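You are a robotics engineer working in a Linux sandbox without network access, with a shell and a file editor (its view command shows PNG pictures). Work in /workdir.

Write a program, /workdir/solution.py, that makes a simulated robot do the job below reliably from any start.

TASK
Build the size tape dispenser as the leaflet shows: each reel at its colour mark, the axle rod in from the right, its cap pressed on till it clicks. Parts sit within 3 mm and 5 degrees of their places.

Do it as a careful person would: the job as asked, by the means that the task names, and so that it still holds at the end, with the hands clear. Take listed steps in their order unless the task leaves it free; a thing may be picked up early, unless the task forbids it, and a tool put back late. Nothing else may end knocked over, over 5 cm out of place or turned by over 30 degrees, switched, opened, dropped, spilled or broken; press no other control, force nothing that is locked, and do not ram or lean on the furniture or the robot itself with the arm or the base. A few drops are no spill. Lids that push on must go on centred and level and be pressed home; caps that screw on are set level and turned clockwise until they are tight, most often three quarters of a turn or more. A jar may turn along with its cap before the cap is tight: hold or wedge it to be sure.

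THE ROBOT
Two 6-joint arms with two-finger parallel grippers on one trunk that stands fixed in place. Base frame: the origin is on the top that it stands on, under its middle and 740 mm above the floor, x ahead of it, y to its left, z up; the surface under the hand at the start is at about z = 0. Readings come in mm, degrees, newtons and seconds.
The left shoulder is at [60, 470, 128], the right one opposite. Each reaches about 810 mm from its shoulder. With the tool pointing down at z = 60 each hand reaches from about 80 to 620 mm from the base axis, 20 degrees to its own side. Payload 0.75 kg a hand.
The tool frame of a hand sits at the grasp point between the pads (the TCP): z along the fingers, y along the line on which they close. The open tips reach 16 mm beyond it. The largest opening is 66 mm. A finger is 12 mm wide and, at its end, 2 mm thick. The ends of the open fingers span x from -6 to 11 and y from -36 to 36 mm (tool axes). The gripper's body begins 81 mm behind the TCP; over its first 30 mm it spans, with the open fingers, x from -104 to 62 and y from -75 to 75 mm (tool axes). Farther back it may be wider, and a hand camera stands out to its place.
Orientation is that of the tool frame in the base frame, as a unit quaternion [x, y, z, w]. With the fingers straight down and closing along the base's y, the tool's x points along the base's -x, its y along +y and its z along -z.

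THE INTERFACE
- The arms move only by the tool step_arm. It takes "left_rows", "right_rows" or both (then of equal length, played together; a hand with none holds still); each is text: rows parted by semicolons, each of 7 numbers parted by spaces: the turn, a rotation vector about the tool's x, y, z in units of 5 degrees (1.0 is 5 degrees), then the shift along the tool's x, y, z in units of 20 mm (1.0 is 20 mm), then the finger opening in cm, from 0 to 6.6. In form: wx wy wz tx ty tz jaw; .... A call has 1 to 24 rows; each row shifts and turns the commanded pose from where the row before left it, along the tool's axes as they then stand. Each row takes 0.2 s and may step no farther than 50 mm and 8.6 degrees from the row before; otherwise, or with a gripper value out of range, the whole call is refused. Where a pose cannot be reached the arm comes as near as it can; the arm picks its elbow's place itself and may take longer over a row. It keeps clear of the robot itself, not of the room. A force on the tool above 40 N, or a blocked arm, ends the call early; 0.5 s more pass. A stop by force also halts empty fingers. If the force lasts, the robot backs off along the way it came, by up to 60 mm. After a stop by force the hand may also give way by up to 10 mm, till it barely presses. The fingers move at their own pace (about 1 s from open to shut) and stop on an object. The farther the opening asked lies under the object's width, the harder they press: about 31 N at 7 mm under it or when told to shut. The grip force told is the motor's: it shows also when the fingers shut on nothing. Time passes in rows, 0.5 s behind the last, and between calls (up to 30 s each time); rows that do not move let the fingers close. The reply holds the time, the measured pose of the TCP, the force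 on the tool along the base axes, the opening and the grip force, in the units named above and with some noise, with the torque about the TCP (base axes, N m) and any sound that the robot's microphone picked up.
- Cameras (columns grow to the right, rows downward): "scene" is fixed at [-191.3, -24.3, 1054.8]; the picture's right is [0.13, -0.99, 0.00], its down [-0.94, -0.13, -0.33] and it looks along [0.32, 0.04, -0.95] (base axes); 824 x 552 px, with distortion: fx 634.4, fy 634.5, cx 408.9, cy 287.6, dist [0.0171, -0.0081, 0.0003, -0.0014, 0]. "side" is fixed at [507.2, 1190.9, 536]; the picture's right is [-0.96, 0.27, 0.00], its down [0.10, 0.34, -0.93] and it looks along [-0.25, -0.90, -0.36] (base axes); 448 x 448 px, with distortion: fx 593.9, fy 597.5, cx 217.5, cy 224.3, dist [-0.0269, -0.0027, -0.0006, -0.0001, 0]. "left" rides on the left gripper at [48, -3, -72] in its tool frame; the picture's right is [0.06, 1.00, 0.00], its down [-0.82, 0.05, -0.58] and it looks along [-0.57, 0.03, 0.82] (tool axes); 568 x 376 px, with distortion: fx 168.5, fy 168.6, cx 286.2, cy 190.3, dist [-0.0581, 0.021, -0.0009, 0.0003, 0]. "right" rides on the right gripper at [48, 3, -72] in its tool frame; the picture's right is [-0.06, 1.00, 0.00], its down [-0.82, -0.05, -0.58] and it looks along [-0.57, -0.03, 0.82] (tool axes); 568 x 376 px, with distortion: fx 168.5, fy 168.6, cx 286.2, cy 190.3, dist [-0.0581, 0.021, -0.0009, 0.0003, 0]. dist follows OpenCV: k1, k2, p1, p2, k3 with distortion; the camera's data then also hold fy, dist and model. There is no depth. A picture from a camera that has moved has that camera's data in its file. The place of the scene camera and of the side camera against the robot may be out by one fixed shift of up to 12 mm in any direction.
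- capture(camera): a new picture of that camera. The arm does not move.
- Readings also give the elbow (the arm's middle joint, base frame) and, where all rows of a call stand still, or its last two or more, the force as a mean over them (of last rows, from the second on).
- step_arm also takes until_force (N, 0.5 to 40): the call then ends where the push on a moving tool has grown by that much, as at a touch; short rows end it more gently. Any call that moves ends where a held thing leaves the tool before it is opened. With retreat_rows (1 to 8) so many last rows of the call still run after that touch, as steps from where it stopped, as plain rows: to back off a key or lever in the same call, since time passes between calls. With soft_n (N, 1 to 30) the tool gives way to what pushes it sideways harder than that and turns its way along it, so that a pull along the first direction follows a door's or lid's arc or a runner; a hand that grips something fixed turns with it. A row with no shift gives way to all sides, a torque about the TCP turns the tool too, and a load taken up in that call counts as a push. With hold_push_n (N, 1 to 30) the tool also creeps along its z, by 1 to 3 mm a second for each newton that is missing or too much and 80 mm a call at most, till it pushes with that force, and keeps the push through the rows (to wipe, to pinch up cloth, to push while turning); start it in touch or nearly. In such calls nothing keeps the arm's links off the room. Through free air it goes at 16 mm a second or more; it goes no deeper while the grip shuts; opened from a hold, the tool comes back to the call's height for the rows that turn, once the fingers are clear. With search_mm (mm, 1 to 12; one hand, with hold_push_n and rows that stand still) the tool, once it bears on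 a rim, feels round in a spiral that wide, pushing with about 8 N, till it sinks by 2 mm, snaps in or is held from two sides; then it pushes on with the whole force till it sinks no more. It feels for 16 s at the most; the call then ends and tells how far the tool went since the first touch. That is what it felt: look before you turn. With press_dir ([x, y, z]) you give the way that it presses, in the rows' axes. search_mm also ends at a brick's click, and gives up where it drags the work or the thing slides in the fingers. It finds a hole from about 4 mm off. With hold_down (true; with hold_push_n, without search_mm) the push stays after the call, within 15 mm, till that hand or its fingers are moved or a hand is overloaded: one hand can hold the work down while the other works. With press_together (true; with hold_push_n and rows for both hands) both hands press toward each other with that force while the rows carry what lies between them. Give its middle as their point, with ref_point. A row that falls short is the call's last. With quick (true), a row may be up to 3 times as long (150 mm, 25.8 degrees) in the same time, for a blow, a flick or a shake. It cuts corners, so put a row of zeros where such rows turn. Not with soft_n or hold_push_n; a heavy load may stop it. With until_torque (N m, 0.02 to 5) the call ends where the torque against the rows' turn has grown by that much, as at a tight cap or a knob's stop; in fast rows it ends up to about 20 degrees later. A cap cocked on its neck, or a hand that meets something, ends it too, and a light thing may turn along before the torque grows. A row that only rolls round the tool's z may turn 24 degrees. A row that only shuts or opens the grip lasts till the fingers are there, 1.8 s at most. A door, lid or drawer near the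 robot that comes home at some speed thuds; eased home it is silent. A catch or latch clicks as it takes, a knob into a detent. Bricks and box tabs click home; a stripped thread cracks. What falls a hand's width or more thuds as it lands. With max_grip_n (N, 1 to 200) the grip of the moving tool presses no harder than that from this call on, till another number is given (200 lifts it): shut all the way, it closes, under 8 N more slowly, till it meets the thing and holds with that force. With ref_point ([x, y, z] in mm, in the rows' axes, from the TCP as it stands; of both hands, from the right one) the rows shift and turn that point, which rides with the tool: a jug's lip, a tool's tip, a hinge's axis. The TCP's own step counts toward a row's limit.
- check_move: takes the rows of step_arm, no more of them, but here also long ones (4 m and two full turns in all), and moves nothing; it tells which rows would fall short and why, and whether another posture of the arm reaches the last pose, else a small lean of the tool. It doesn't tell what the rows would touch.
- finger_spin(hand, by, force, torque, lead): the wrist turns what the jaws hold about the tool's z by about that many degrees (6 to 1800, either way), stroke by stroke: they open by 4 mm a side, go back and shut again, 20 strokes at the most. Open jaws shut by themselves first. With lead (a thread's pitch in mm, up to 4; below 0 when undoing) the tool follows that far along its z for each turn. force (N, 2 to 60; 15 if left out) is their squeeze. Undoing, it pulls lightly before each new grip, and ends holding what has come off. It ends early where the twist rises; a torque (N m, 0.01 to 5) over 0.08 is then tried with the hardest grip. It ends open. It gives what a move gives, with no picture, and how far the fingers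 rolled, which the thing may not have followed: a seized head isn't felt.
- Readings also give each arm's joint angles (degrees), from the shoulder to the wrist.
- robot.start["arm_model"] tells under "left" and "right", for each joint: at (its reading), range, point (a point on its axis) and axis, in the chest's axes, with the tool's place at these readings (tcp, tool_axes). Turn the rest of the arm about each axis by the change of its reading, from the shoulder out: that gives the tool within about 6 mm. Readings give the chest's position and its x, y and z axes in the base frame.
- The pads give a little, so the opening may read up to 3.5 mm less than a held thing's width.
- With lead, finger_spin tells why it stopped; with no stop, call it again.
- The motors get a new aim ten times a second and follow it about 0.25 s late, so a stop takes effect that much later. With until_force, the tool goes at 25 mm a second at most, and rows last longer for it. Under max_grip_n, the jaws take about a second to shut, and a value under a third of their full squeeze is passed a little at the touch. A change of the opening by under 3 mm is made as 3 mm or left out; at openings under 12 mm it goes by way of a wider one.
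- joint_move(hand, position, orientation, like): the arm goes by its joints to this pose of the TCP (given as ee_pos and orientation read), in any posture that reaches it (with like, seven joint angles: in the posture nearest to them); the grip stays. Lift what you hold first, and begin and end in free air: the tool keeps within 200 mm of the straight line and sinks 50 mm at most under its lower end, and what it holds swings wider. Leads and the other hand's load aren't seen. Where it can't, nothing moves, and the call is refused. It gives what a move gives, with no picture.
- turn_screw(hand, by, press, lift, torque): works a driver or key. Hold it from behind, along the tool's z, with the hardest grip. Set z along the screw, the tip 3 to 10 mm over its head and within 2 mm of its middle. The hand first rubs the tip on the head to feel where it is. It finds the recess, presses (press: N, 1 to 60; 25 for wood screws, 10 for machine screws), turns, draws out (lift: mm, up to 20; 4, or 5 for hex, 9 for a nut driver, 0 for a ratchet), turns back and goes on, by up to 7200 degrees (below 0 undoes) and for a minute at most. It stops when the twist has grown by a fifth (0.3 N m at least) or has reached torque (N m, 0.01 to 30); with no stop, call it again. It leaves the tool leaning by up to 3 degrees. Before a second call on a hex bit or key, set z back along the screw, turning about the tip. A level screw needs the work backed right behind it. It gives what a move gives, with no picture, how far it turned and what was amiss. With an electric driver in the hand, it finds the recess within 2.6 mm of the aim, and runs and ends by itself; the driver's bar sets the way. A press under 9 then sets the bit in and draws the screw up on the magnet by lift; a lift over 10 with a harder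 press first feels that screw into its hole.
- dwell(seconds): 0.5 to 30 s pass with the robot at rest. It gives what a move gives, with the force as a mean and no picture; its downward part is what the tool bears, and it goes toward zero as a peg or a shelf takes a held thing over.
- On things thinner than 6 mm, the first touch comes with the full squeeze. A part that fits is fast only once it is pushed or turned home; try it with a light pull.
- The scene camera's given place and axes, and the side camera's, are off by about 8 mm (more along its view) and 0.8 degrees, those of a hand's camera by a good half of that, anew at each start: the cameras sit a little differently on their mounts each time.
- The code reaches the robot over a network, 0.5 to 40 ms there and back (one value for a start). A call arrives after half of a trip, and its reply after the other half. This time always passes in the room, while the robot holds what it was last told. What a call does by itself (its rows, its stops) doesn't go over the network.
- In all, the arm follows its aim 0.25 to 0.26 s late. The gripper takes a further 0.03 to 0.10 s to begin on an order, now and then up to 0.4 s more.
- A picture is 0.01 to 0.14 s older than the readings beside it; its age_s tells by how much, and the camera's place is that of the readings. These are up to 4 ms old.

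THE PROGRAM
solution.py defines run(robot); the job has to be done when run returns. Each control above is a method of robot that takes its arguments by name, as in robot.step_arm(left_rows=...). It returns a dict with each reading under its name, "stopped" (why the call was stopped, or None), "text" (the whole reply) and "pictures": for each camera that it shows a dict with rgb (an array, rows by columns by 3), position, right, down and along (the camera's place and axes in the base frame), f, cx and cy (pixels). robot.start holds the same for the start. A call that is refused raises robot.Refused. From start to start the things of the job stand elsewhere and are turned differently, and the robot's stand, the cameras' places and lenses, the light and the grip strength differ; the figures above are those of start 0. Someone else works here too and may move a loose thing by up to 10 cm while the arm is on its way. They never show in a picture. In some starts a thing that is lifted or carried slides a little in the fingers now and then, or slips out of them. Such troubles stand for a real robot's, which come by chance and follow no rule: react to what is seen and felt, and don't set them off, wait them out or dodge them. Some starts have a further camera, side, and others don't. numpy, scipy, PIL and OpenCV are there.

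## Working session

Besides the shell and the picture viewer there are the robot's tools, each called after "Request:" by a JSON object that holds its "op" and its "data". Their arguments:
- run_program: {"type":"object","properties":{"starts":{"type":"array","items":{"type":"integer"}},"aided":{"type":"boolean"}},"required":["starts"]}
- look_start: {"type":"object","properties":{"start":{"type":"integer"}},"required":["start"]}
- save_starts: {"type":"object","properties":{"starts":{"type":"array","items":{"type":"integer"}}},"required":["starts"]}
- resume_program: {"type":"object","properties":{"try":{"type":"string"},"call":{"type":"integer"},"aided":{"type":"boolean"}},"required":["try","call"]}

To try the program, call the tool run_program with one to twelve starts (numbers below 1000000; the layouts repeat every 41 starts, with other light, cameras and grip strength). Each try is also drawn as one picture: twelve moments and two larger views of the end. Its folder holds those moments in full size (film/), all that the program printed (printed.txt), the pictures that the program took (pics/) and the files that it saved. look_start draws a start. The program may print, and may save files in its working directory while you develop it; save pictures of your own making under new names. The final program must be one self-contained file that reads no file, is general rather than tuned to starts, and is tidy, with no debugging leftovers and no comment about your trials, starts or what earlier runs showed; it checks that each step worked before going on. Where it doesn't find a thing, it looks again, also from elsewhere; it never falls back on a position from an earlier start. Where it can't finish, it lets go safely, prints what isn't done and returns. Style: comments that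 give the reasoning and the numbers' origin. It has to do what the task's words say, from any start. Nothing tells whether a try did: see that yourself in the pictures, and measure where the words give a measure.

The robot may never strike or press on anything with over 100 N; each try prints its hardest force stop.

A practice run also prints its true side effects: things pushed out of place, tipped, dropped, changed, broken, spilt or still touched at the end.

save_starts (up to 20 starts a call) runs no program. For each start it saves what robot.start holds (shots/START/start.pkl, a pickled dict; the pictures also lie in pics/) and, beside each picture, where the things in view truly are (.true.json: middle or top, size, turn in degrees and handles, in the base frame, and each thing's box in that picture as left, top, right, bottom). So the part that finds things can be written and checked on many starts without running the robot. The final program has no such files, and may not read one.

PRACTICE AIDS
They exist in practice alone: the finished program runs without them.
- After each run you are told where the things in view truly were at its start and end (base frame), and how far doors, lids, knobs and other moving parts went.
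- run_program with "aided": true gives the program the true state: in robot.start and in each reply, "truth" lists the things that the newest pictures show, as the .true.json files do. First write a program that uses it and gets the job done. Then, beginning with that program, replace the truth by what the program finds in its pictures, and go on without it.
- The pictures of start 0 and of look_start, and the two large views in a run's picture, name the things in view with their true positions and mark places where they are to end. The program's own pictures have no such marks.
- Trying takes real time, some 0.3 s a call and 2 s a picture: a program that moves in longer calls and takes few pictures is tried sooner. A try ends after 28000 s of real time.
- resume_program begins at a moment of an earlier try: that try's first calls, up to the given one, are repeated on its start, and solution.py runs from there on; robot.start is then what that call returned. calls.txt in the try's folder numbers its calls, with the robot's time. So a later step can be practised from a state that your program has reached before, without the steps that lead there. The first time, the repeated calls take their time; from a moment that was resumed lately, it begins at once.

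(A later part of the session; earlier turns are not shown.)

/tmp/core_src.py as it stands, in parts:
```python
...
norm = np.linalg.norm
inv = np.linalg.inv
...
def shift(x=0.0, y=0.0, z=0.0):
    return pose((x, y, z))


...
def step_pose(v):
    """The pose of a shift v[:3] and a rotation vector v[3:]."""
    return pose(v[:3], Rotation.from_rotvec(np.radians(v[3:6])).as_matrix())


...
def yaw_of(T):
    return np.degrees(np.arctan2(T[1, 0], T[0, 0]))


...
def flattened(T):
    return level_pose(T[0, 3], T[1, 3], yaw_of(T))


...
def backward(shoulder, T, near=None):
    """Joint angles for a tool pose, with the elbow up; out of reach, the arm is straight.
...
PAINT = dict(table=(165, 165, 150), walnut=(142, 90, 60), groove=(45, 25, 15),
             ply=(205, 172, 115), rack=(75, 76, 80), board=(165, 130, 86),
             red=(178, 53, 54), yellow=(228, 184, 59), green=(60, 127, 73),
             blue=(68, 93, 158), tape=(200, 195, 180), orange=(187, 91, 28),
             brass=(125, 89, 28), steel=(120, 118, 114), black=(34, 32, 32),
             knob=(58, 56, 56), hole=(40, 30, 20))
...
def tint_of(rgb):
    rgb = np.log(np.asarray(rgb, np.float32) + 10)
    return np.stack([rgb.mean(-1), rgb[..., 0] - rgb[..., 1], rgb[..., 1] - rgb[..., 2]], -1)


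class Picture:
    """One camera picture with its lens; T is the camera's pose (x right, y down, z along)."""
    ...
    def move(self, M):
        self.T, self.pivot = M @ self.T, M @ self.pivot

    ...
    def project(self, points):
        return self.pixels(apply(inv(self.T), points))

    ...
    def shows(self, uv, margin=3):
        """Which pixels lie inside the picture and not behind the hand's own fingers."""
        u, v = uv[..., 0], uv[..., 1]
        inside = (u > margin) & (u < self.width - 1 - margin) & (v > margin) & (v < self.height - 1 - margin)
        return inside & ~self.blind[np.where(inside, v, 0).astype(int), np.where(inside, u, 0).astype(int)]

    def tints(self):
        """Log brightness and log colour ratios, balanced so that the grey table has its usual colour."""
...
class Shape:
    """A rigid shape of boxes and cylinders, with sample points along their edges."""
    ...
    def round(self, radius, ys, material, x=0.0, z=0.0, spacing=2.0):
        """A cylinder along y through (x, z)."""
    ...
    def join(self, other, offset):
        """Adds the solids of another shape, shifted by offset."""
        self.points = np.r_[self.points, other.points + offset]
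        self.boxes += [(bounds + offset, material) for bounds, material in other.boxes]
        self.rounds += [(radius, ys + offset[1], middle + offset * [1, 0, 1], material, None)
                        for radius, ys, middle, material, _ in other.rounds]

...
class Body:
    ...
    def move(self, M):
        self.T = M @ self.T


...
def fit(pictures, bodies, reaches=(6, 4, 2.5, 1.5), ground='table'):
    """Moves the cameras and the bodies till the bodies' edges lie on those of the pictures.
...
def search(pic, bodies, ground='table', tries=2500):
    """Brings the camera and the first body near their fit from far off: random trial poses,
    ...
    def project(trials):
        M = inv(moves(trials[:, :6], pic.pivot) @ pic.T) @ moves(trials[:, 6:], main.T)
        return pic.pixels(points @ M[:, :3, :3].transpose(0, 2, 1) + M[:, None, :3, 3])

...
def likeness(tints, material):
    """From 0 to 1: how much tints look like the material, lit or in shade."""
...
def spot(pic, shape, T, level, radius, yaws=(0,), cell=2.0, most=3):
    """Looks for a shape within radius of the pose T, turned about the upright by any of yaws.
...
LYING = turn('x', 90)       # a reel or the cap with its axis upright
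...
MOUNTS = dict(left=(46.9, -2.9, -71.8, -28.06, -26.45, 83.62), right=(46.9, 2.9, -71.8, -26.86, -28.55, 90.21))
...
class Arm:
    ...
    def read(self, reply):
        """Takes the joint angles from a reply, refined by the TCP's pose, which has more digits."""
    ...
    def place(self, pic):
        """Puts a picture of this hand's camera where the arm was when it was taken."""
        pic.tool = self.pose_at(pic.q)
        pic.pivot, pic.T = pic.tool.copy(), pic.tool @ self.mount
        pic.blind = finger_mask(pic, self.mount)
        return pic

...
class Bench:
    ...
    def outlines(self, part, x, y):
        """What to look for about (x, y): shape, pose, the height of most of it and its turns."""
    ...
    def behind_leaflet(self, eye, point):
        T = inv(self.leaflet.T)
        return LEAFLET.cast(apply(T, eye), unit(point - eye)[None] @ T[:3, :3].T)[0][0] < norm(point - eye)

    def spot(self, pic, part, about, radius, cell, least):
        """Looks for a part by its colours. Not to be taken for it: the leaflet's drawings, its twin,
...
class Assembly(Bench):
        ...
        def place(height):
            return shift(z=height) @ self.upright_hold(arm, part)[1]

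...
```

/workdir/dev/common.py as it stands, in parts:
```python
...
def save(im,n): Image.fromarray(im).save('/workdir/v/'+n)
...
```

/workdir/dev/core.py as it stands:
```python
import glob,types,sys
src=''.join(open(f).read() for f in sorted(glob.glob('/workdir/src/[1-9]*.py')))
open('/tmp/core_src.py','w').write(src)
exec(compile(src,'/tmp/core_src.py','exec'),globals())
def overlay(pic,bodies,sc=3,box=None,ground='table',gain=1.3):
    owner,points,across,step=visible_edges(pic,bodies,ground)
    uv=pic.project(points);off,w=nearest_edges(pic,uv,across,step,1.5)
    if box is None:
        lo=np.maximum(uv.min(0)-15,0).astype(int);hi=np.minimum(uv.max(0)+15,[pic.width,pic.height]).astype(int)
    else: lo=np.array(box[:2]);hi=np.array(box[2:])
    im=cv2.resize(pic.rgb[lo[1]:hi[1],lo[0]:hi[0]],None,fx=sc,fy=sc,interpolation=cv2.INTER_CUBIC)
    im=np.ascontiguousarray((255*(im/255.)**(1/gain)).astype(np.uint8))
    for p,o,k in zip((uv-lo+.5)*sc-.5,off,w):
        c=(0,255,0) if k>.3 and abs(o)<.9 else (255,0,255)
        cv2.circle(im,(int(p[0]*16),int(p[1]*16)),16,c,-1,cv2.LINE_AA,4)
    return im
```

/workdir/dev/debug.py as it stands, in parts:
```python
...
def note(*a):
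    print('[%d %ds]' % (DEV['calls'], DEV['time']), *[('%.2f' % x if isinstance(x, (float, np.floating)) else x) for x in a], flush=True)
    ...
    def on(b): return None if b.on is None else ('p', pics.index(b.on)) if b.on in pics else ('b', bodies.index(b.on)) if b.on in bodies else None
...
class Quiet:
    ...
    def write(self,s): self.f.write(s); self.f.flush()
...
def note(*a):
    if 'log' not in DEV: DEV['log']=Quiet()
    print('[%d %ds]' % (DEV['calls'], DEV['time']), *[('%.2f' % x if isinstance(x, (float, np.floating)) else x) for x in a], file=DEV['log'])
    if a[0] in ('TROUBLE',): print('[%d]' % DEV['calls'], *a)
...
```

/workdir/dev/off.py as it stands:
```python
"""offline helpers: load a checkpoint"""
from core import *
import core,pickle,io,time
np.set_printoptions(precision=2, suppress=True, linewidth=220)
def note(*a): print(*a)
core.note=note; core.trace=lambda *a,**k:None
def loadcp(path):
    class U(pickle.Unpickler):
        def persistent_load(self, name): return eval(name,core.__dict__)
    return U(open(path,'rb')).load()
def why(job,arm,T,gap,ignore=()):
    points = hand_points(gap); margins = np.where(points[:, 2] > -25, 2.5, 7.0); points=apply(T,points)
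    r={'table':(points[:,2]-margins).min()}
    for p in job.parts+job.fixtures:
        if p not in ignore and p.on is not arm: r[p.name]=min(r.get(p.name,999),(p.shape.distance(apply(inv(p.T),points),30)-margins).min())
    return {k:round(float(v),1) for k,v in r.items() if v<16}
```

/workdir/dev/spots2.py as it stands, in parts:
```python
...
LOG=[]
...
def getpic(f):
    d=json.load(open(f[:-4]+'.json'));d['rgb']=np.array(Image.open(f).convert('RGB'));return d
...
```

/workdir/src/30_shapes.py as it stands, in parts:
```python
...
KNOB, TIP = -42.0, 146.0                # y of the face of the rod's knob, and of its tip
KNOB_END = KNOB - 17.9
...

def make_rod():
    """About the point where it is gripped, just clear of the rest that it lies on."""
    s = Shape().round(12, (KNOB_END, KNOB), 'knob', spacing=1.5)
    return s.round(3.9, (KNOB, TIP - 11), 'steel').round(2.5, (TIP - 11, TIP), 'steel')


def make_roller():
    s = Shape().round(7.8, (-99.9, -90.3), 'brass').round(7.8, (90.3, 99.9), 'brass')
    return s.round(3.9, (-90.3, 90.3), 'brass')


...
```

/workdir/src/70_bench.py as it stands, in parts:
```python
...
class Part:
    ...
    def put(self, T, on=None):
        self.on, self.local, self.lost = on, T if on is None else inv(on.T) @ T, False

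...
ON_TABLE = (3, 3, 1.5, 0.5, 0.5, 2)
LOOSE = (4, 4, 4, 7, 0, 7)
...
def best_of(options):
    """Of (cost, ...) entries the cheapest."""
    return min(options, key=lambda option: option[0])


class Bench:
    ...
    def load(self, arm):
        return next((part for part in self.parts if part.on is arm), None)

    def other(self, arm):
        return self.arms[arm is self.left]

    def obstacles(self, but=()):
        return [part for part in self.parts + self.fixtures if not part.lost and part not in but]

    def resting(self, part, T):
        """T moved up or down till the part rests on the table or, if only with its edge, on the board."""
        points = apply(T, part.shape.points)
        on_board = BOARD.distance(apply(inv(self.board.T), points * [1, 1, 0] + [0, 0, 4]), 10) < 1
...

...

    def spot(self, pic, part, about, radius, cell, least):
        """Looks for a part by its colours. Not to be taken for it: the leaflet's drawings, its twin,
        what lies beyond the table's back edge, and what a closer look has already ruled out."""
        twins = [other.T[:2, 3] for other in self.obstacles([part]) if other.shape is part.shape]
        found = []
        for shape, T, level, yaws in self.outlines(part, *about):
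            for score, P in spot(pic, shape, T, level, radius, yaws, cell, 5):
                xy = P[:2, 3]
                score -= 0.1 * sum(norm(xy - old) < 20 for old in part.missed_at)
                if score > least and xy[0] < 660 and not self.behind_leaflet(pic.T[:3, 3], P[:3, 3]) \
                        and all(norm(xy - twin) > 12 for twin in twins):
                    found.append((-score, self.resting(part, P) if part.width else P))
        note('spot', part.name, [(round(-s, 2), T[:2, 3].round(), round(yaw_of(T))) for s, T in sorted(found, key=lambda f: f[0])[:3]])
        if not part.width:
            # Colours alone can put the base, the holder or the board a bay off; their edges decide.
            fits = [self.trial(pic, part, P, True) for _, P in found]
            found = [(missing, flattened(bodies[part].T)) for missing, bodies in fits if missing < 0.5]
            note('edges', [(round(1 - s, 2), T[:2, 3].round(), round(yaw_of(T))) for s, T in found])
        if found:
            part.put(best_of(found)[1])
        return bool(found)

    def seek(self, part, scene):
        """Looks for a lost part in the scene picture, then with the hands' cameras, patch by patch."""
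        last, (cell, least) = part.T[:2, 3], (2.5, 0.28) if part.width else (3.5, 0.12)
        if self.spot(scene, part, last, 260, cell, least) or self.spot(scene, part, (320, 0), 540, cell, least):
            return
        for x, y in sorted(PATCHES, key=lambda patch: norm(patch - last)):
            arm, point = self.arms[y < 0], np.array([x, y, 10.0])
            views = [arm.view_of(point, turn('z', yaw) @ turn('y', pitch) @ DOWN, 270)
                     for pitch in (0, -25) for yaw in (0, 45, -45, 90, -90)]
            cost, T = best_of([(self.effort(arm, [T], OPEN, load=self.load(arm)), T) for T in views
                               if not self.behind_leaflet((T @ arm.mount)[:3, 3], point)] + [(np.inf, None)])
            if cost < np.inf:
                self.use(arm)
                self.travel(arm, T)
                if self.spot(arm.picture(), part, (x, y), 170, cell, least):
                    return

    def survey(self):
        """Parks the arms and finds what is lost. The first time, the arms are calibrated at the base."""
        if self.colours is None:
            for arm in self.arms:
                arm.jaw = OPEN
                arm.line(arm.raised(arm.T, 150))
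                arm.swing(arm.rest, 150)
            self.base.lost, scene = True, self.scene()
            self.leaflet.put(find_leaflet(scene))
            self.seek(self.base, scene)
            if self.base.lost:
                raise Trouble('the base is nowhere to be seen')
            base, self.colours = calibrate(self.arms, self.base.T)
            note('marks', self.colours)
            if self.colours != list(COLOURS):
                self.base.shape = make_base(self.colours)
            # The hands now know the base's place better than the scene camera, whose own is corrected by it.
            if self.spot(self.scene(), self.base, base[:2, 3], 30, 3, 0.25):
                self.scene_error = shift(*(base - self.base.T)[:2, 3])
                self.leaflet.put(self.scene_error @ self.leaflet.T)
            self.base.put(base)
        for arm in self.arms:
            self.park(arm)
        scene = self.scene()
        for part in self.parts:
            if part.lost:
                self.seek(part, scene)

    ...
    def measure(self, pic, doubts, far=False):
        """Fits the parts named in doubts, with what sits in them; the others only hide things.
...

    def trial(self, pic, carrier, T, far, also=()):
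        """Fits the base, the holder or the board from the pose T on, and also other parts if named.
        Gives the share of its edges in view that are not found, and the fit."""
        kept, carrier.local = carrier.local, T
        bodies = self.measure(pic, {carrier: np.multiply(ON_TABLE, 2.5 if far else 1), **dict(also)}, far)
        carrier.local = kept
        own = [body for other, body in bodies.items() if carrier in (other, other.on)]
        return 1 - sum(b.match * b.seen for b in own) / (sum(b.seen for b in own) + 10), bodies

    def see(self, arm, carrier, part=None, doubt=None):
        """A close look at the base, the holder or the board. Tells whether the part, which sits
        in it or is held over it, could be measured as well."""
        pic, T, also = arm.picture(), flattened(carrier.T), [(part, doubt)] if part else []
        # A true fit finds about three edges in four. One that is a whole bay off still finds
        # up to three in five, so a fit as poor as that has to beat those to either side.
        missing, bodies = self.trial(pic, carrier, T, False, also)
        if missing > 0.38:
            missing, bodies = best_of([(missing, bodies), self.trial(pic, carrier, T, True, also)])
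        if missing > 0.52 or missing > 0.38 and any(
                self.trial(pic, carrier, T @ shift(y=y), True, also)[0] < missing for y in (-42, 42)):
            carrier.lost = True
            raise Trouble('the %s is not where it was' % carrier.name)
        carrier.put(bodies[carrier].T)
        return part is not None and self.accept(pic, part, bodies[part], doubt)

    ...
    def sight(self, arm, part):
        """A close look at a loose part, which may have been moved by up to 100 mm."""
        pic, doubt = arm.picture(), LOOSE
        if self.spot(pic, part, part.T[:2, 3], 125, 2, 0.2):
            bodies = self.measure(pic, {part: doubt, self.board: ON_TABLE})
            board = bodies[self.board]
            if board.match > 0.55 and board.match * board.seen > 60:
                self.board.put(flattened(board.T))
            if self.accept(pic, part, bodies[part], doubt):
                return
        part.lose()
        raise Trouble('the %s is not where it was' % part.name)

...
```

View /workdir/v/a.png

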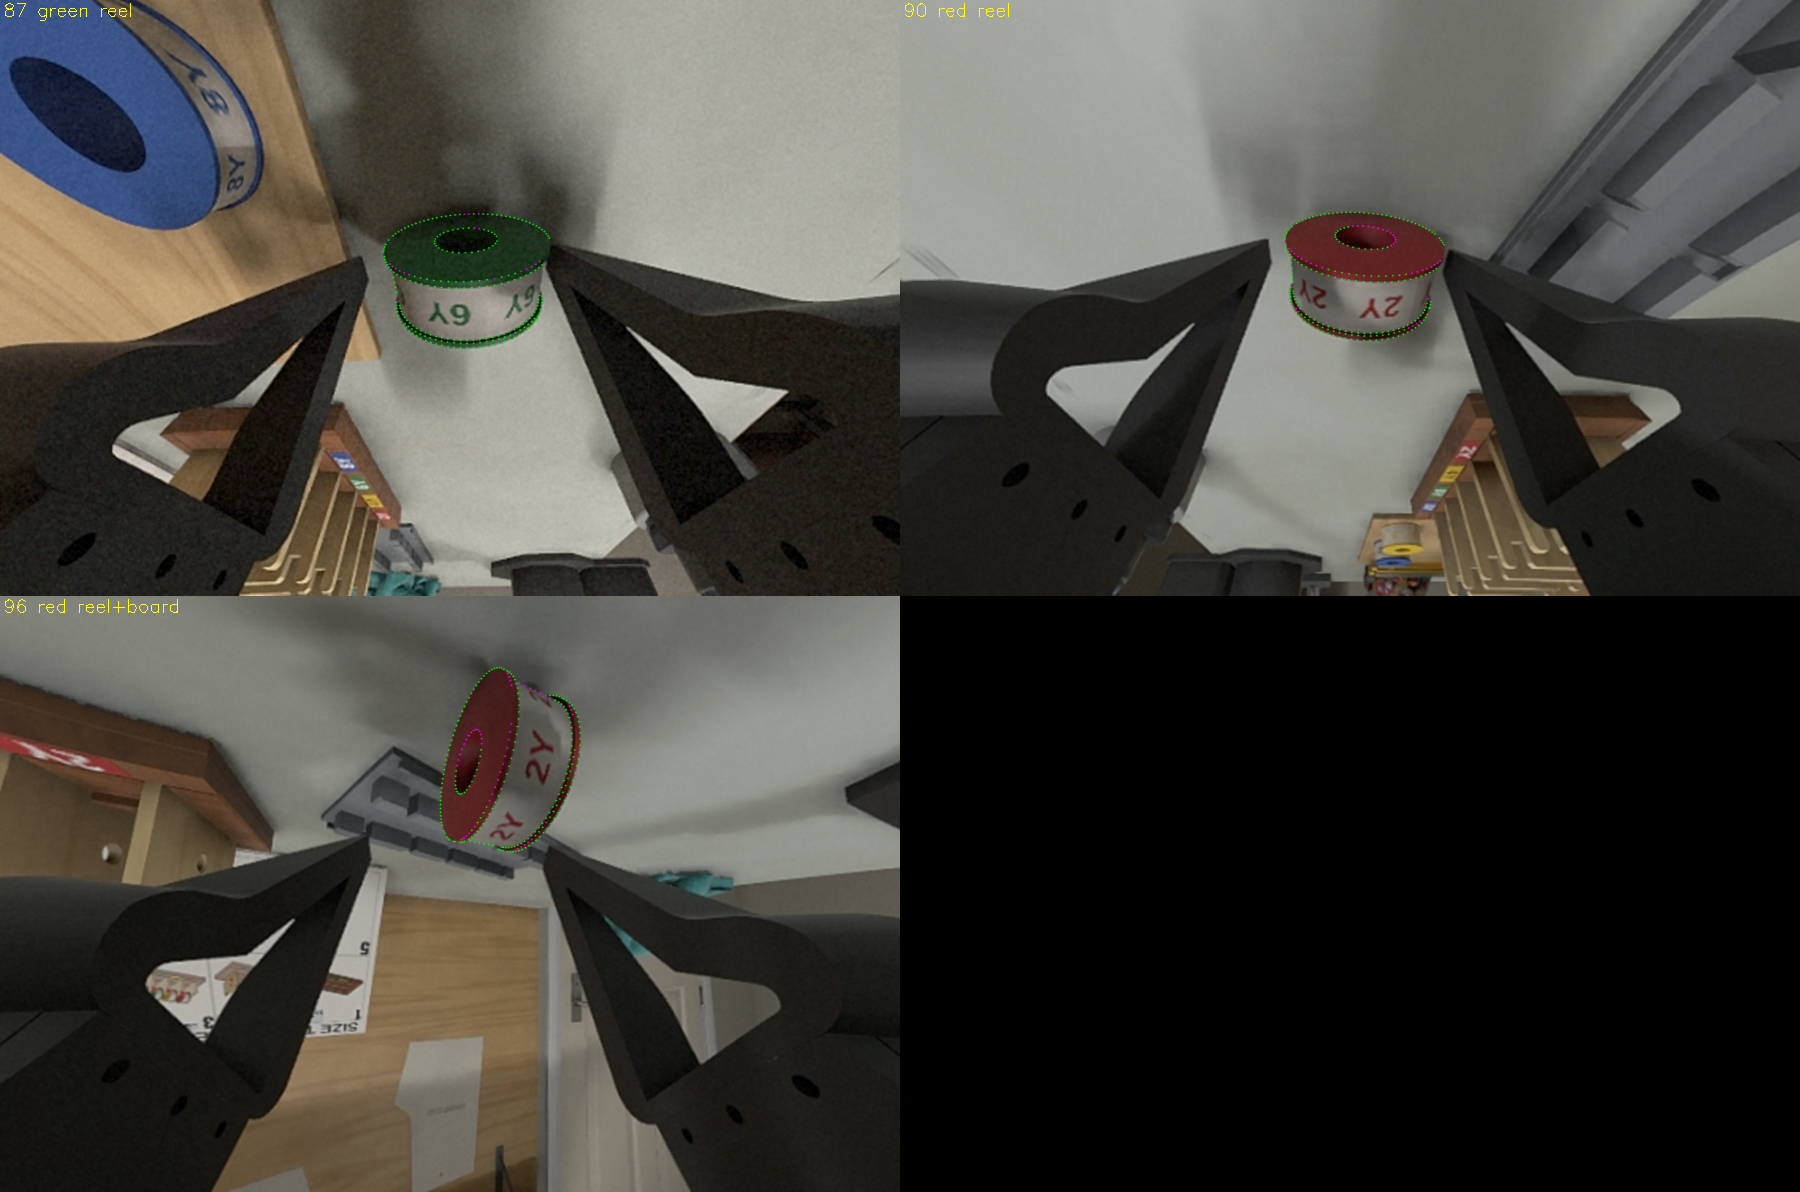

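```bash
cd /workdir/runs; python - <<'E'
import re,glob,numpy as np
for d in sorted(glob.glob('02[689]*')):
    held=None;out=[]
    for l in open(d+'/log.txt'):
        m=re.search(r'took (.*) [\d.]+$',l)
        if m: held=m.group(1);k=0;continue
        if re.search(r'\] (down|lowered|check|miss|pushed|TROUBLE|squeeze)',l): held=None
        m=re.search(r'\[(\d+) \d+s\] fit (.*?) ([\d.]+) \[(.*)\]',l)
        if m and held==m.group(2):
            v=np.array(m.group(4).split(),float);k+=1
            if np.abs(v[:3]).max()>2 or np.abs(v[3:]).max()>2.5: out.append('%s@%s#%d m%s %s'%(held.split()[-1],m.group(1),k,m.group(3),v.round().astype(int).tolist()))
    print(d[-7:],'; '.join(out))
E
```

```text
_start0 
_start1 
start11 
start16 
_start2 
_start4 
_start6 
_start9 
_start1 
_start2 
start41 
start44 reel@280#2 m0.98 [0, -1, -5, 0, 0, 0]
start45 
start46 cap@638#2 m0.61 [0, 1, 1, 3, 0, 0]
start47 
start48 reel@469#1 m0.94 [0, 0, -4, -3, 0, 0]
start49 divider@108#1 m0.69 [0, 0, -7, 1, -1, 0]; divider@208#1 m0.66 [-3, 0, -10, 0, 1, 0]; reel@451#2 m0.90 [0, -2, -4, 2, 0, 0]; reel@470#1 m0.82 [0, 0, -2, -3, 0, 0]; reel@558#2 m0.82 [0, 0, -7, -1, 0, 0]
start51 reel@302#1 m0.90 [0, -8, 0, 0, 0, 0]; reel@506#1 m0.84 [0, -3, 0, -2, 0, 0]; roller@734#1 m0.68 [-1, 2, -6, -3, 0, -1]; roller@923#1 m0.67 [2, 8, -6, 2, 0, 1]
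start52 reel@369#2 m0.99 [0, -2, -4, 1, 0, 0]
start53 reel@293#2 m0.90 [0, -3, 0, 1, 0, 0]; reel@396#1 m0.82 [0, 0, -5, -8, 0, 0]; reel@453#1 m0.93 [0, 0, -4, -3, 0, 0]
start54 divider@131#1 m0.67 [-7, 0, -6, 0, -8, 0]; reel@806#1 m0.81 [0, -3, 0, 0, 0, 0]; reel@811#2 m0.87 [0, -4, 1, 0, 0, 0]; reel@906#2 m0.88 [0, 0, -6, 1, 0, 0]
start55 roller@823#1 m0.65 [3, 7, -5, 2, 0, 2]; cap@888#1 m0.93 [0, -3, -5, -9, 0, -4]; roller@934#2 m0.73 [3, 4, -3, 1, 0, 2]
```

```bash
cd /workdir/runs; f(){ grep -v 'checkpoint' 029_start$1/log.txt | awk -F'[][ ]' -v a=$2 -v b=$3 '$2>=a && $2<=b' | grep -v "$4" | sed 's/array//g; s/np.float64//g' | cut -c1-200; echo; }; grep 'spot cap' 029_start48/log.txt | head -4 | sed 's/array//g; s/np.float64//g'; f 48 805 870 ' fit \|check \|#'; ls 029_start48/pics | grep scene | head -3; grep -h 'spot cap' 029_*/log.txt | awk -F'[][ ]' '$2<130' | sed 's/array//g; s/np.float64//g'
```

```text
[59 112s] spot cap [(0.53, ([ 442., -300.]), 0)]
[811 1211s] spot cap []
[817 1224s] spot cap [((0.48), ([ 448., -302.]), 135), ((0.43), ([ 448., -302.]), 0)]
[806 1197s] wider rod [-1.69  0.18  0.9  -1.41 -0.   -1.  ]
[811 1211s] spot cap []
[811 1211s] TROUBLE the cap is not where it was
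[817 1224s] spot cap [((0.48), ([ 448., -302.]), 135), ((0.43), ([ 448., -302.]), 0)]
[859 1298s] pushed 189.00 188.00 [-5.8 -5.8  1.1]
[867 1320s] TROUBLE there is no room to grasp the cap

000_scene.json
000_scene.png
008_scene.json
[59 120s] spot cap [(0.59, ([ 400., -178.]), 0)]
[59 115s] spot cap [(0.55, ([ 538., -250.]), 0)]
[78 157s] spot cap [(0.6, ([ 558., -210.]), 0)]
[59 115s] spot cap [(0.61, ([ 432., -305.]), 0)]
[59 115s] spot cap [(0.51, ([ 480., -405.]), 0)]
[59 112s] spot cap [(0.53, ([ 442., -300.]), 0)]
[59 115s] spot cap [(0.58, ([ 460., -175.]), 0)]
[59 116s] spot cap [(0.66, ([ 460., -288.]), 0)]
[59 115s] spot cap [(0.57, ([ 515., -270.]), 0)]
[59 120s] spot cap [(0.64, ([ 432., -232.]), 0)]
[78 159s] spot cap [(0.62, ([ 432., -262.]), 0)]
[59 116s] spot cap [(0.6, ([ 422., -282.]), 0)]
```

```bash
cd /workdir/runs/029_start48; python - <<'E'
import glob,json,numpy as np
from PIL import Image
fs=sorted(glob.glob('pics/*.png'));n=[i for i,f in enumerate(fs) if 'scene' in f]
print([fs[i] for i in n])
log=open('calls.txt').read().split('\n');print(log[809:812])
k=[i for i in n if True]
# the picture taken just before the scene picture at call ~816
idx=[i for i,l in enumerate(log) if 'capture' in l]
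c=[j for j,i in enumerate(idx) if 805<i<812];print(c)
ims=[np.array(Image.open(fs[c[-1]+len([f for f in fs if f[5:8]=='000'])]).convert('RGB'))]
s=np.array(Image.open(fs[n[3]]).convert('RGB'))
out=np.zeros((552,824+568,3),np.uint8);out[:,:824]=s;out[:ims[0].shape[0],824:824+ims[0].shape[1]]=ims[0][:552,:568]
Image.fromarray(out).save('/workdir/v/a.png')
E
```

```text
['pics/000_scene.png', 'pics/008_scene.png', 'pics/074_scene.png', 'pics/075_scene.png', 'pics/1033_scene.png', 'pics/1067_scene.png', 'pics/1121_scene.png', 'pics/671_scene.png', 'pics/717_scene.png', 'pics/763_scene.png', 'pics/809_scene.png', 'pics/871_scene.png', 'pics/925_scene.png', 'pics/979_scene.png']
['810 1211.1 s dwell', '811 1211.1 s capture', '812 1213.1 s dwell']
[145]
```

```bash
cd /workdir/runs/029_start48; ls pics | grep '^8[67].*png'; python - <<'E'
import glob,json,numpy as np
from PIL import Image
f=sorted(glob.glob('pics/86[3-7]_*t.png'))[-1];print(f)
a=np.array(Image.open(f).convert('RGB'));s=np.array(Image.open('pics/871_scene.png').convert('RGB'))
out=np.zeros((552,824+568,3),np.uint8);out[:,:824]=s;out[:376,824:]=a
Image.fromarray(out).save('/workdir/v/a.png')
E
```

```text
860_right.png
865_right.png
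871_scene.png
874_right.png
877_right.png
pics/865_right.png
```

View /workdir/v/a.png

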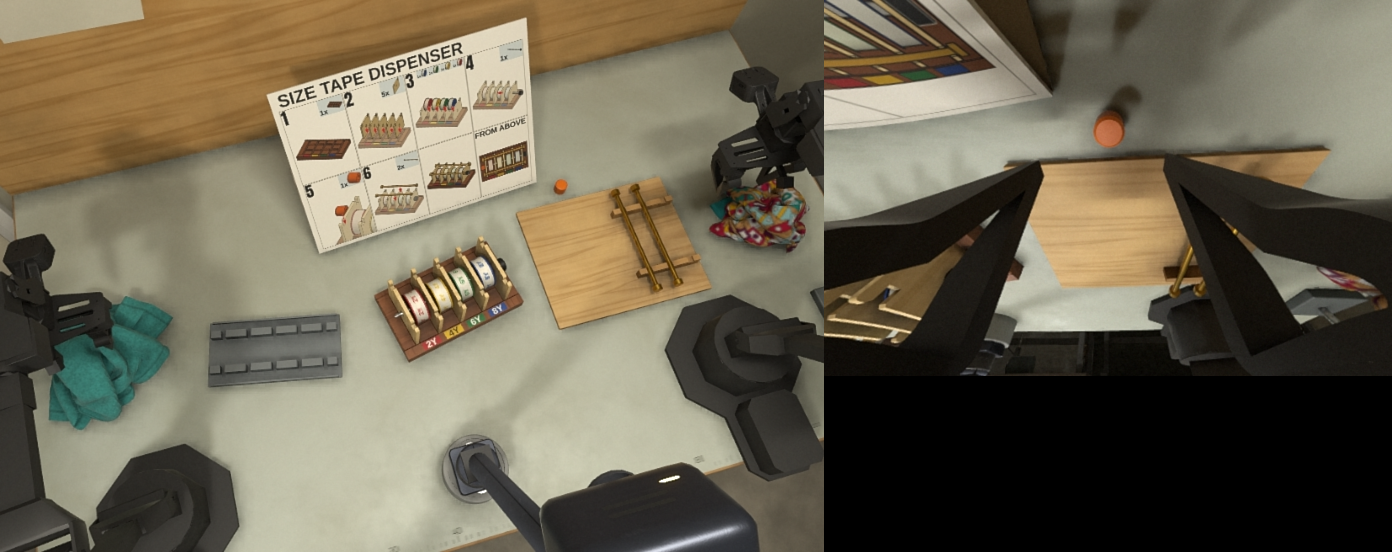

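```bash
cd /workdir/dev; ls ../runs/029_start48/cp_* | tail -32 | head -14 | tr '\n' ' '; cat > /tmp/a.py <<'E'
import sys; sys.path.insert(0,'/workdir/dev')
from off import *
from spots2 import getpic
import glob,json
core.note=print
job=loadcp([f for f in sorted(glob.glob('/workdir/runs/029_start48/cp_*')) if int(f.split('cp_')[1][:4])<811][-1])
d=getpic('/workdir/runs/029_start48/pics/865_right.png');pic=Picture(d)
print(pic.T[:3,3],job.cap.T[:3,3],job.leaflet.T[:3,3],yaw_of(job.leaflet.T))
t=pic.tints();print(t[130,285],tint_of(PAINT['orange']),likeness(t[130,285][None],'orange'),pic.rgb[130,285],t[100,400],pic.rgb[100,400])
for shape,T,level,yaws in job.outlines(job.cap,*job.cap.T[:2,3]):
    for s,P in spot(pic,shape,T,level,125,yaws,2,5): print(s,P[:3,3],job.behind_leaflet(pic.T[:3,3],P[:3,3]))
E
python /tmp/a.py
```

```text
../runs/029_start48/cp_0897_blue.pkl ../runs/029_start48/cp_0919_rod.pkl ../runs/029_start48/cp_0926_divider.pkl ../runs/029_start48/cp_0929_divider.pkl ../runs/029_start48/cp_0932_divider.pkl ../runs/029_start48/cp_0935_divider.pkl ../runs/029_start48/cp_0938_divider.pkl ../runs/029_start48/cp_0941_red.pkl ../runs/029_start48/cp_0944_yellow.pkl ../runs/029_start48/cp_0947_green.pkl ../runs/029_start48/cp_0950_blue.pkl ../runs/029_start48/cp_0972_rod.pkl ../runs/029_start48/cp_0979_divider.pkl ../runs/029_start48/cp_0982_divider.pkl [ 480.4 -307.7  142.7] [ 442.5 -300.    10. ] [448.29 -52.05   0.  ] 5.0
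[4.73 0.51 0.38] [4.51 0.67 0.98] [0.13] [188 109  72] [4.75 0.02 0.11] [122 120 105]
0.19135423186626144 [ 438.5 -304.    10. ] False
```

```bash
cd /workdir; python - <<'E'
p='src/30_shapes.py'; s=open(p).read()
old=s[s.index("def make_rod():"):s.index("def make_roller():")]
new='''def make_rod():
    """About the point where it is gripped, just clear of the rest that it lies on.
    The knob's chamfers shine, so it looks a millimetre shorter at either end than it is."""
    s = Shape().round(11.8, (KNOB_END + 1.2, KNOB - 1), 'knob', spacing=1.5)
    return s.round(3.9, (KNOB - 1, TIP - 11), 'steel').round(2.5, (TIP - 11, TIP), 'steel')


'''
s=s.replace(old,new); open(p,'w').write(s)
p='src/70_bench.py'; s=open(p).read()
old=s[s.index("    def spot(self, pic, part, about, radius, cell, least):"):s.index("    def seek(self")]
new='''    def spot(self, pic, part, about, radius, cell):
        """Looks for a part: its colours suggest places, and its edges decide among them. Not to be
        taken for it: the leaflet's drawings, its twin, and what lies beyond the table's back edge."""
        twins = [other.T[:2, 3] for other in self.obstacles([part]) if other.shape is part.shape]
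        hints = [] if part.lost else [(0.2, part.T)]
        for shape, T, level, yaws in self.outlines(part, *about):
            hints += [(score, self.resting(part, P) if part.width else P)
                      for score, P in spot(pic, shape, T, level, radius, yaws, cell, 5)
                      if P[0, 3] < 660 and not self.behind_leaflet(pic.T[:3, 3], P[:3, 3])
                      and all(norm(P[:2, 3] - twin) > 12 for twin in twins)]
        found = []
        for score, P in hints:
            missing, bodies = self.trial(pic, part, P, True)
            P = bodies[part].T
            # A place that a closer look has ruled out before counts less.
            merit = score + 1 - missing - 0.1 * sum(norm(P[:2, 3] - old) < 20 for old in part.missed_at)
            found.append((-merit, P if part.width else flattened(P)))
            note('  hint', part.name, round(score, 2), round(1 - missing, 2), P[:3, 3].round(), round(yaw_of(P)), abs(P[2, 1]) > 0.7)
        merit, P = best_of(found + [(-0.8, None)])
        note('spot', part.name, -merit, None if P is None else (P[:3, 3].round(), round(yaw_of(P)), abs(P[2, 1]) > 0.7))
        if P is not None:
            part.put(P)
        return P is not None

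'''
s=s.replace(old,new)
s=s.replace("last, (cell, least) = part.T[:2, 3], (2.5, 0.28) if part.width else (3.5, 0.12)","last, cell = part.T[:2, 3], 2.5 if part.width else 3.5")
s=s.replace(", cell, least)",", cell)").replace("base[:2, 3], 30, 3, 0.25)","base[:2, 3], 30, 3)").replace("125, 2, 0.2)","125, 2)")
old=s[s.index("    def trial(self"):s.index("    def see(self")]
new='''    def trial(self, pic, part, T, far, also=()):
        """Fits a part and what sits in it from the pose T on, and also other parts if named.
        Gives the share of its edges in view that are not found, and the fit."""
        doubt = np.multiply(LOOSE, 1.5) if part.width else np.multiply(ON_TABLE, 2.5 if far else 1)
        kept, part.local, also = part.local, T, dict(also)
        bodies = self.measure(pic, {part: doubt, **also}, far)
        part.local = kept
        own = [body for other, body in bodies.items() if part in (other, other.on) and other not in also]
        return 1 - sum(b.match * b.seen for b in own) / (sum(b.seen for b in own) + 10), bodies

'''
s=s.replace(old,new)
open(p,'w').write(s)
E
cd dev; cat > spots3.py <<'E'
from spots2 import *
import re
core.trace=lambda *a,**k:None
seen=set()
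for d in sorted(glob.glob('/workdir/runs/029*')):
    s=int(d.split('start')[1]);log=open(d+'/log.txt').read()
    cp=sorted(glob.glob(d+'/cp_*'))[0];job=loadcp(cp)
    call=int(re.search(r'\[(\d+) \d+s\] spot cap',log).group(1))
    f=min(glob.glob(d+'/pics/*_scene.png'),key=lambda f:abs(int(f.split('/')[-1].split('_')[0])-call*1.27))
    pic=Picture(getpic(f));pic.move(job.scene_error)
    tr=pickle.load(open(sorted(glob.glob(d+'/tr/*.pkl'))[25],'rb'))['truth'];out=[]
    parts=list(job.reels.values())+[job.cap]
    for p in parts: p.lost=True;p.missed_at=[np.zeros(2)]
    t0=time.time()
    for part in parts:
        LOG.clear();job.spot(pic,part,(320,0),540,2.5)
        P=np.array([t['centre'][:2] for t in tr if t['name'].endswith(part.name.split()[-1])])
        H=[(h[2]+h[3],h[2],h[3],norm(P-h[4][:2],axis=1).min()<22,h[6]) for h in LOG if h[0]=='  hint']
        g=lambda L:'%.2f+%.2f'%max(L)[1:3] if L else '-'
        out.append('%s %s/%s/%s'%(part.name[0],g([h for h in H if h[3] and h[4]]),g([h for h in H if h[3] and not h[4]]),g([h for h in H if not h[3]])))
    print(s,' | '.join(out),'%.0fs'%(time.time()-t0),flush=True)
E
python spots3.py
```

```text
41 r 0.76+0.86/0.55+0.86/0.20+0.46 | y 0.73+0.82/0.43+0.72/0.28+0.45 | g 0.69+0.86/0.37+0.42/- | b 0.74+0.87/0.53+0.23/- | c 0.62+0.70/0.61+0.56/0.18+0.40 12s
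44 r 0.75+0.88/0.56+0.65/- | y 0.73+0.84/0.38+0.26/0.34+0.35 | g 0.71+0.74/0.29+0.29/- | b 0.74+0.83/0.38+0.26/- | c 0.58+0.80/0.60+0.49/0.13+0.47 6s
45 r 0.78+0.89/0.38+0.23/- | y 0.70+0.85/0.37+0.29/0.27+0.15 | g 0.76+0.78/-/- | b 0.78+0.83/-/0.40+0.14 | c 0.66+0.82/0.66+0.45/0.14+0.52 12s
46 r 0.73+0.86/0.62+0.86/- | y 0.64+0.87/-/0.29+0.41 | g 0.69+0.86/0.58+0.83/0.36+0.00 | b 0.68+0.82/-/0.25+0.00 | c 0.58+0.69/0.59+0.55/0.15+0.60 5s
47 r 0.73+0.83/0.55+0.80/0.21+0.14 | y 0.68+0.83/0.48+0.81/0.29+0.56 | g 0.70+0.85/0.51+0.84/- | b 0.73+0.86/0.55+0.73/- | c 0.57+0.72/0.58+0.48/- 10s
48 r 0.74+0.86/0.59+0.87/0.36+0.14 | y 0.62+0.90/-/0.27+0.33 | g 0.70+0.87/0.58+0.85/- | b 0.72+0.87/0.58+0.86/- | c 0.59+0.74/0.61+0.45/- 5s
49 r 0.76+0.87/0.33+0.25/- | y 0.73+0.77/-/0.30+0.39 | g 0.74+0.86/0.44+0.81/- | b 0.77+0.86/0.18+0.32/0.39+0.00 | c 0.59+0.73/0.62+0.57/0.11+0.48 5s
51 r 0.74+0.86/0.63+0.73/- | y 0.73+0.90/0.41+0.29/0.33+0.39 | g 0.71+0.88/0.61+0.75/- | b 0.73+0.88/0.41+0.23/- | c 0.61+0.75/0.64+0.51/0.11+0.49 6s
52 r 0.75+0.86/0.58+0.90/- | y 0.65+0.85/0.49+0.87/0.28+0.36 | g 0.72+0.85/0.57+0.84/0.24+0.00 | b 0.71+0.86/0.54+0.80/0.36+0.16 | c 0.62+0.74/0.61+0.51/0.18+0.52 5s
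53 r 0.78+0.85/0.62+0.88/- | y 0.68+0.86/0.53+0.87/0.32+0.34 | g 0.73+0.86/0.59+0.86/- | b 0.72+0.86/0.56+0.83/- | c 0.65+0.72/0.65+0.68/0.20+0.57 5s
54 r 0.74+0.85/0.63+0.85/- | y 0.74+0.87/0.59+0.82/0.29+0.45 | g 0.72+0.86/0.60+0.85/- | b 0.75+0.86/0.61+0.84/0.24+0.00 | c 0.63+0.80/0.63+0.59/0.17+0.53 5s
55 r 0.72+0.86/0.63+0.85/- | y 0.73+0.87/-/0.30+0.49 | g 0.70+0.86/0.61+0.83/- | b 0.68+0.89/-/- | c 0.60+0.68/0.61+0.59/0.14+0.52 4s
```

```bash
cd /workdir; sed -i 's/best_of(found + \[(-0.8, None)\])/best_of(found + [(-0.85, None)])/' src/70_bench.py; cd dev; cat > /tmp/a.py <<'E'
import sys; sys.path.insert(0,'/workdir/dev')
from spots2 import *
core.trace=lambda *a,**k:None
for s,col,lo,hi,true in ((44,'green',411,500,(177,-227)),(52,'red',386,436,(202,228))):
    d='/workdir/runs/029_start%d'%s
    job=loadcp([f for f in sorted(glob.glob(d+'/cp_*')) if int(f.split('cp_')[1][:4])<lo][-1]);part=job.reels[col]
    calls=[int(l.split()[0]) for l in open(d+'/calls.txt') if 'capture' in l]
    fs=sorted((f for f in glob.glob(d+'/pics/*.png') if '/000_' not in f),key=lambda f:int(f.split('/')[-1].split('_')[0]))
    for c,f in zip(calls,fs):
        if not lo<=c<=hi: continue
        pic=Picture(getpic(f))
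        if 'scene' in f: pic.move(job.scene_error)
        else:
            arm=job.arms['right' in f];M=pic.T@inv(step_pose(MOUNTS[arm.side]));pic.q=backward(arm.shoulder,M);pic.gap=66;arm.place(pic)
        uv=pic.project(np.array([[*true,28.]]))
        if not pic.shows(uv)[0] or norm(pic.T[:2,3]-true)>330 and 'scene' not in f: continue
        part.put(shift(*true,12)@LYING);part.lost=True;part.missed_at=[np.zeros(2)];LOG.clear()
        job.spot(pic,part,np.add(true,(40,-30)),170,2.5)
        H=sorted([(round(h[2]+h[3],2),h[2],int(norm(h[4][:2]-true)),h[5],'F' if h[6] else 'S') for h in LOG if h[0]=='  hint'])[::-1][:3]
        print(s,c,f.split('_')[-1],'dist %d'%norm(pic.T[:3,3]-(*true,28)),' '.join('[%.2f %.2f d%d y%d %s]'%h for h in H))
E
python /tmp/a.py
```

```text
44 416 scene.png dist 1035 [0.84 0.23 d4 y-1 S] [0.73 0.14 d4 y179 S] [0.73 0.12 d5 y-1 S]
44 441 right.png dist 135 [0.91 0.15 d2 y-1 S] [0.89 0.13 d2 y-1 S] [0.88 0.12 d2 y-1 S]
44 446 scene.png dist 1035 [0.81 0.23 d4 y-1 S] [0.71 0.15 d4 y179 S] [0.70 0.12 d3 y-1 S]
44 449 right.png dist 249 [0.99 0.29 d2 y-1 S] [0.84 0.15 d2 y179 S] [0.83 0.14 d3 y-1 S]
44 452 right.png dist 299 [1.12 0.30 d2 y-1 S] [0.93 0.11 d2 y179 S] [0.85 0.18 d8 y1 S]
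44 458 right.png dist 307 [1.27 0.37 d1 y-1 S] [1.11 0.19 d1 y179 S] [1.03 0.15 d2 y180 S]
52 391 scene.png dist 1005 [0.62 0.11 d4 y3 S] [0.51 0.17 d185 y-2 S] [0.31 0.15 d167 y1 S]
52 394 left.png dist 309 [1.12 0.41 d2 y-180 S] [0.94 0.22 d2 y1 S] [0.87 0.16 d5 y180 S]
52 415 left.png dist 109 [1.19 0.42 d1 y0 S] [0.73 0.38 d13 y36 S] [0.48 0.25 d14 y169 S]
52 421 left.png dist 143 [0.92 0.27 d1 y0 S] [0.67 0.17 d9 y4 S] [0.48 0.18 d20 y0 S]
52 426 scene.png dist 1005 [0.54 0.11 d4 y0 S] [0.46 0.17 d187 y-3 S] [0.34 0.14 d165 y-19 S]
52 429 left.png dist 309 [1.28 0.41 d4 y180 S] [1.05 0.21 d1 y1 S] [0.93 0.18 d9 y180 S]
52 432 left.png dist 256 [1.06 0.35 d2 y0 S] [0.89 0.18 d2 y0 S] [0.88 0.15 d2 y0 S]
52 435 left.png dist 294 [1.25 0.44 d2 y0 S] [1.00 0.24 d2 y-180 S] [0.97 0.18 d2 y-179 S]
```

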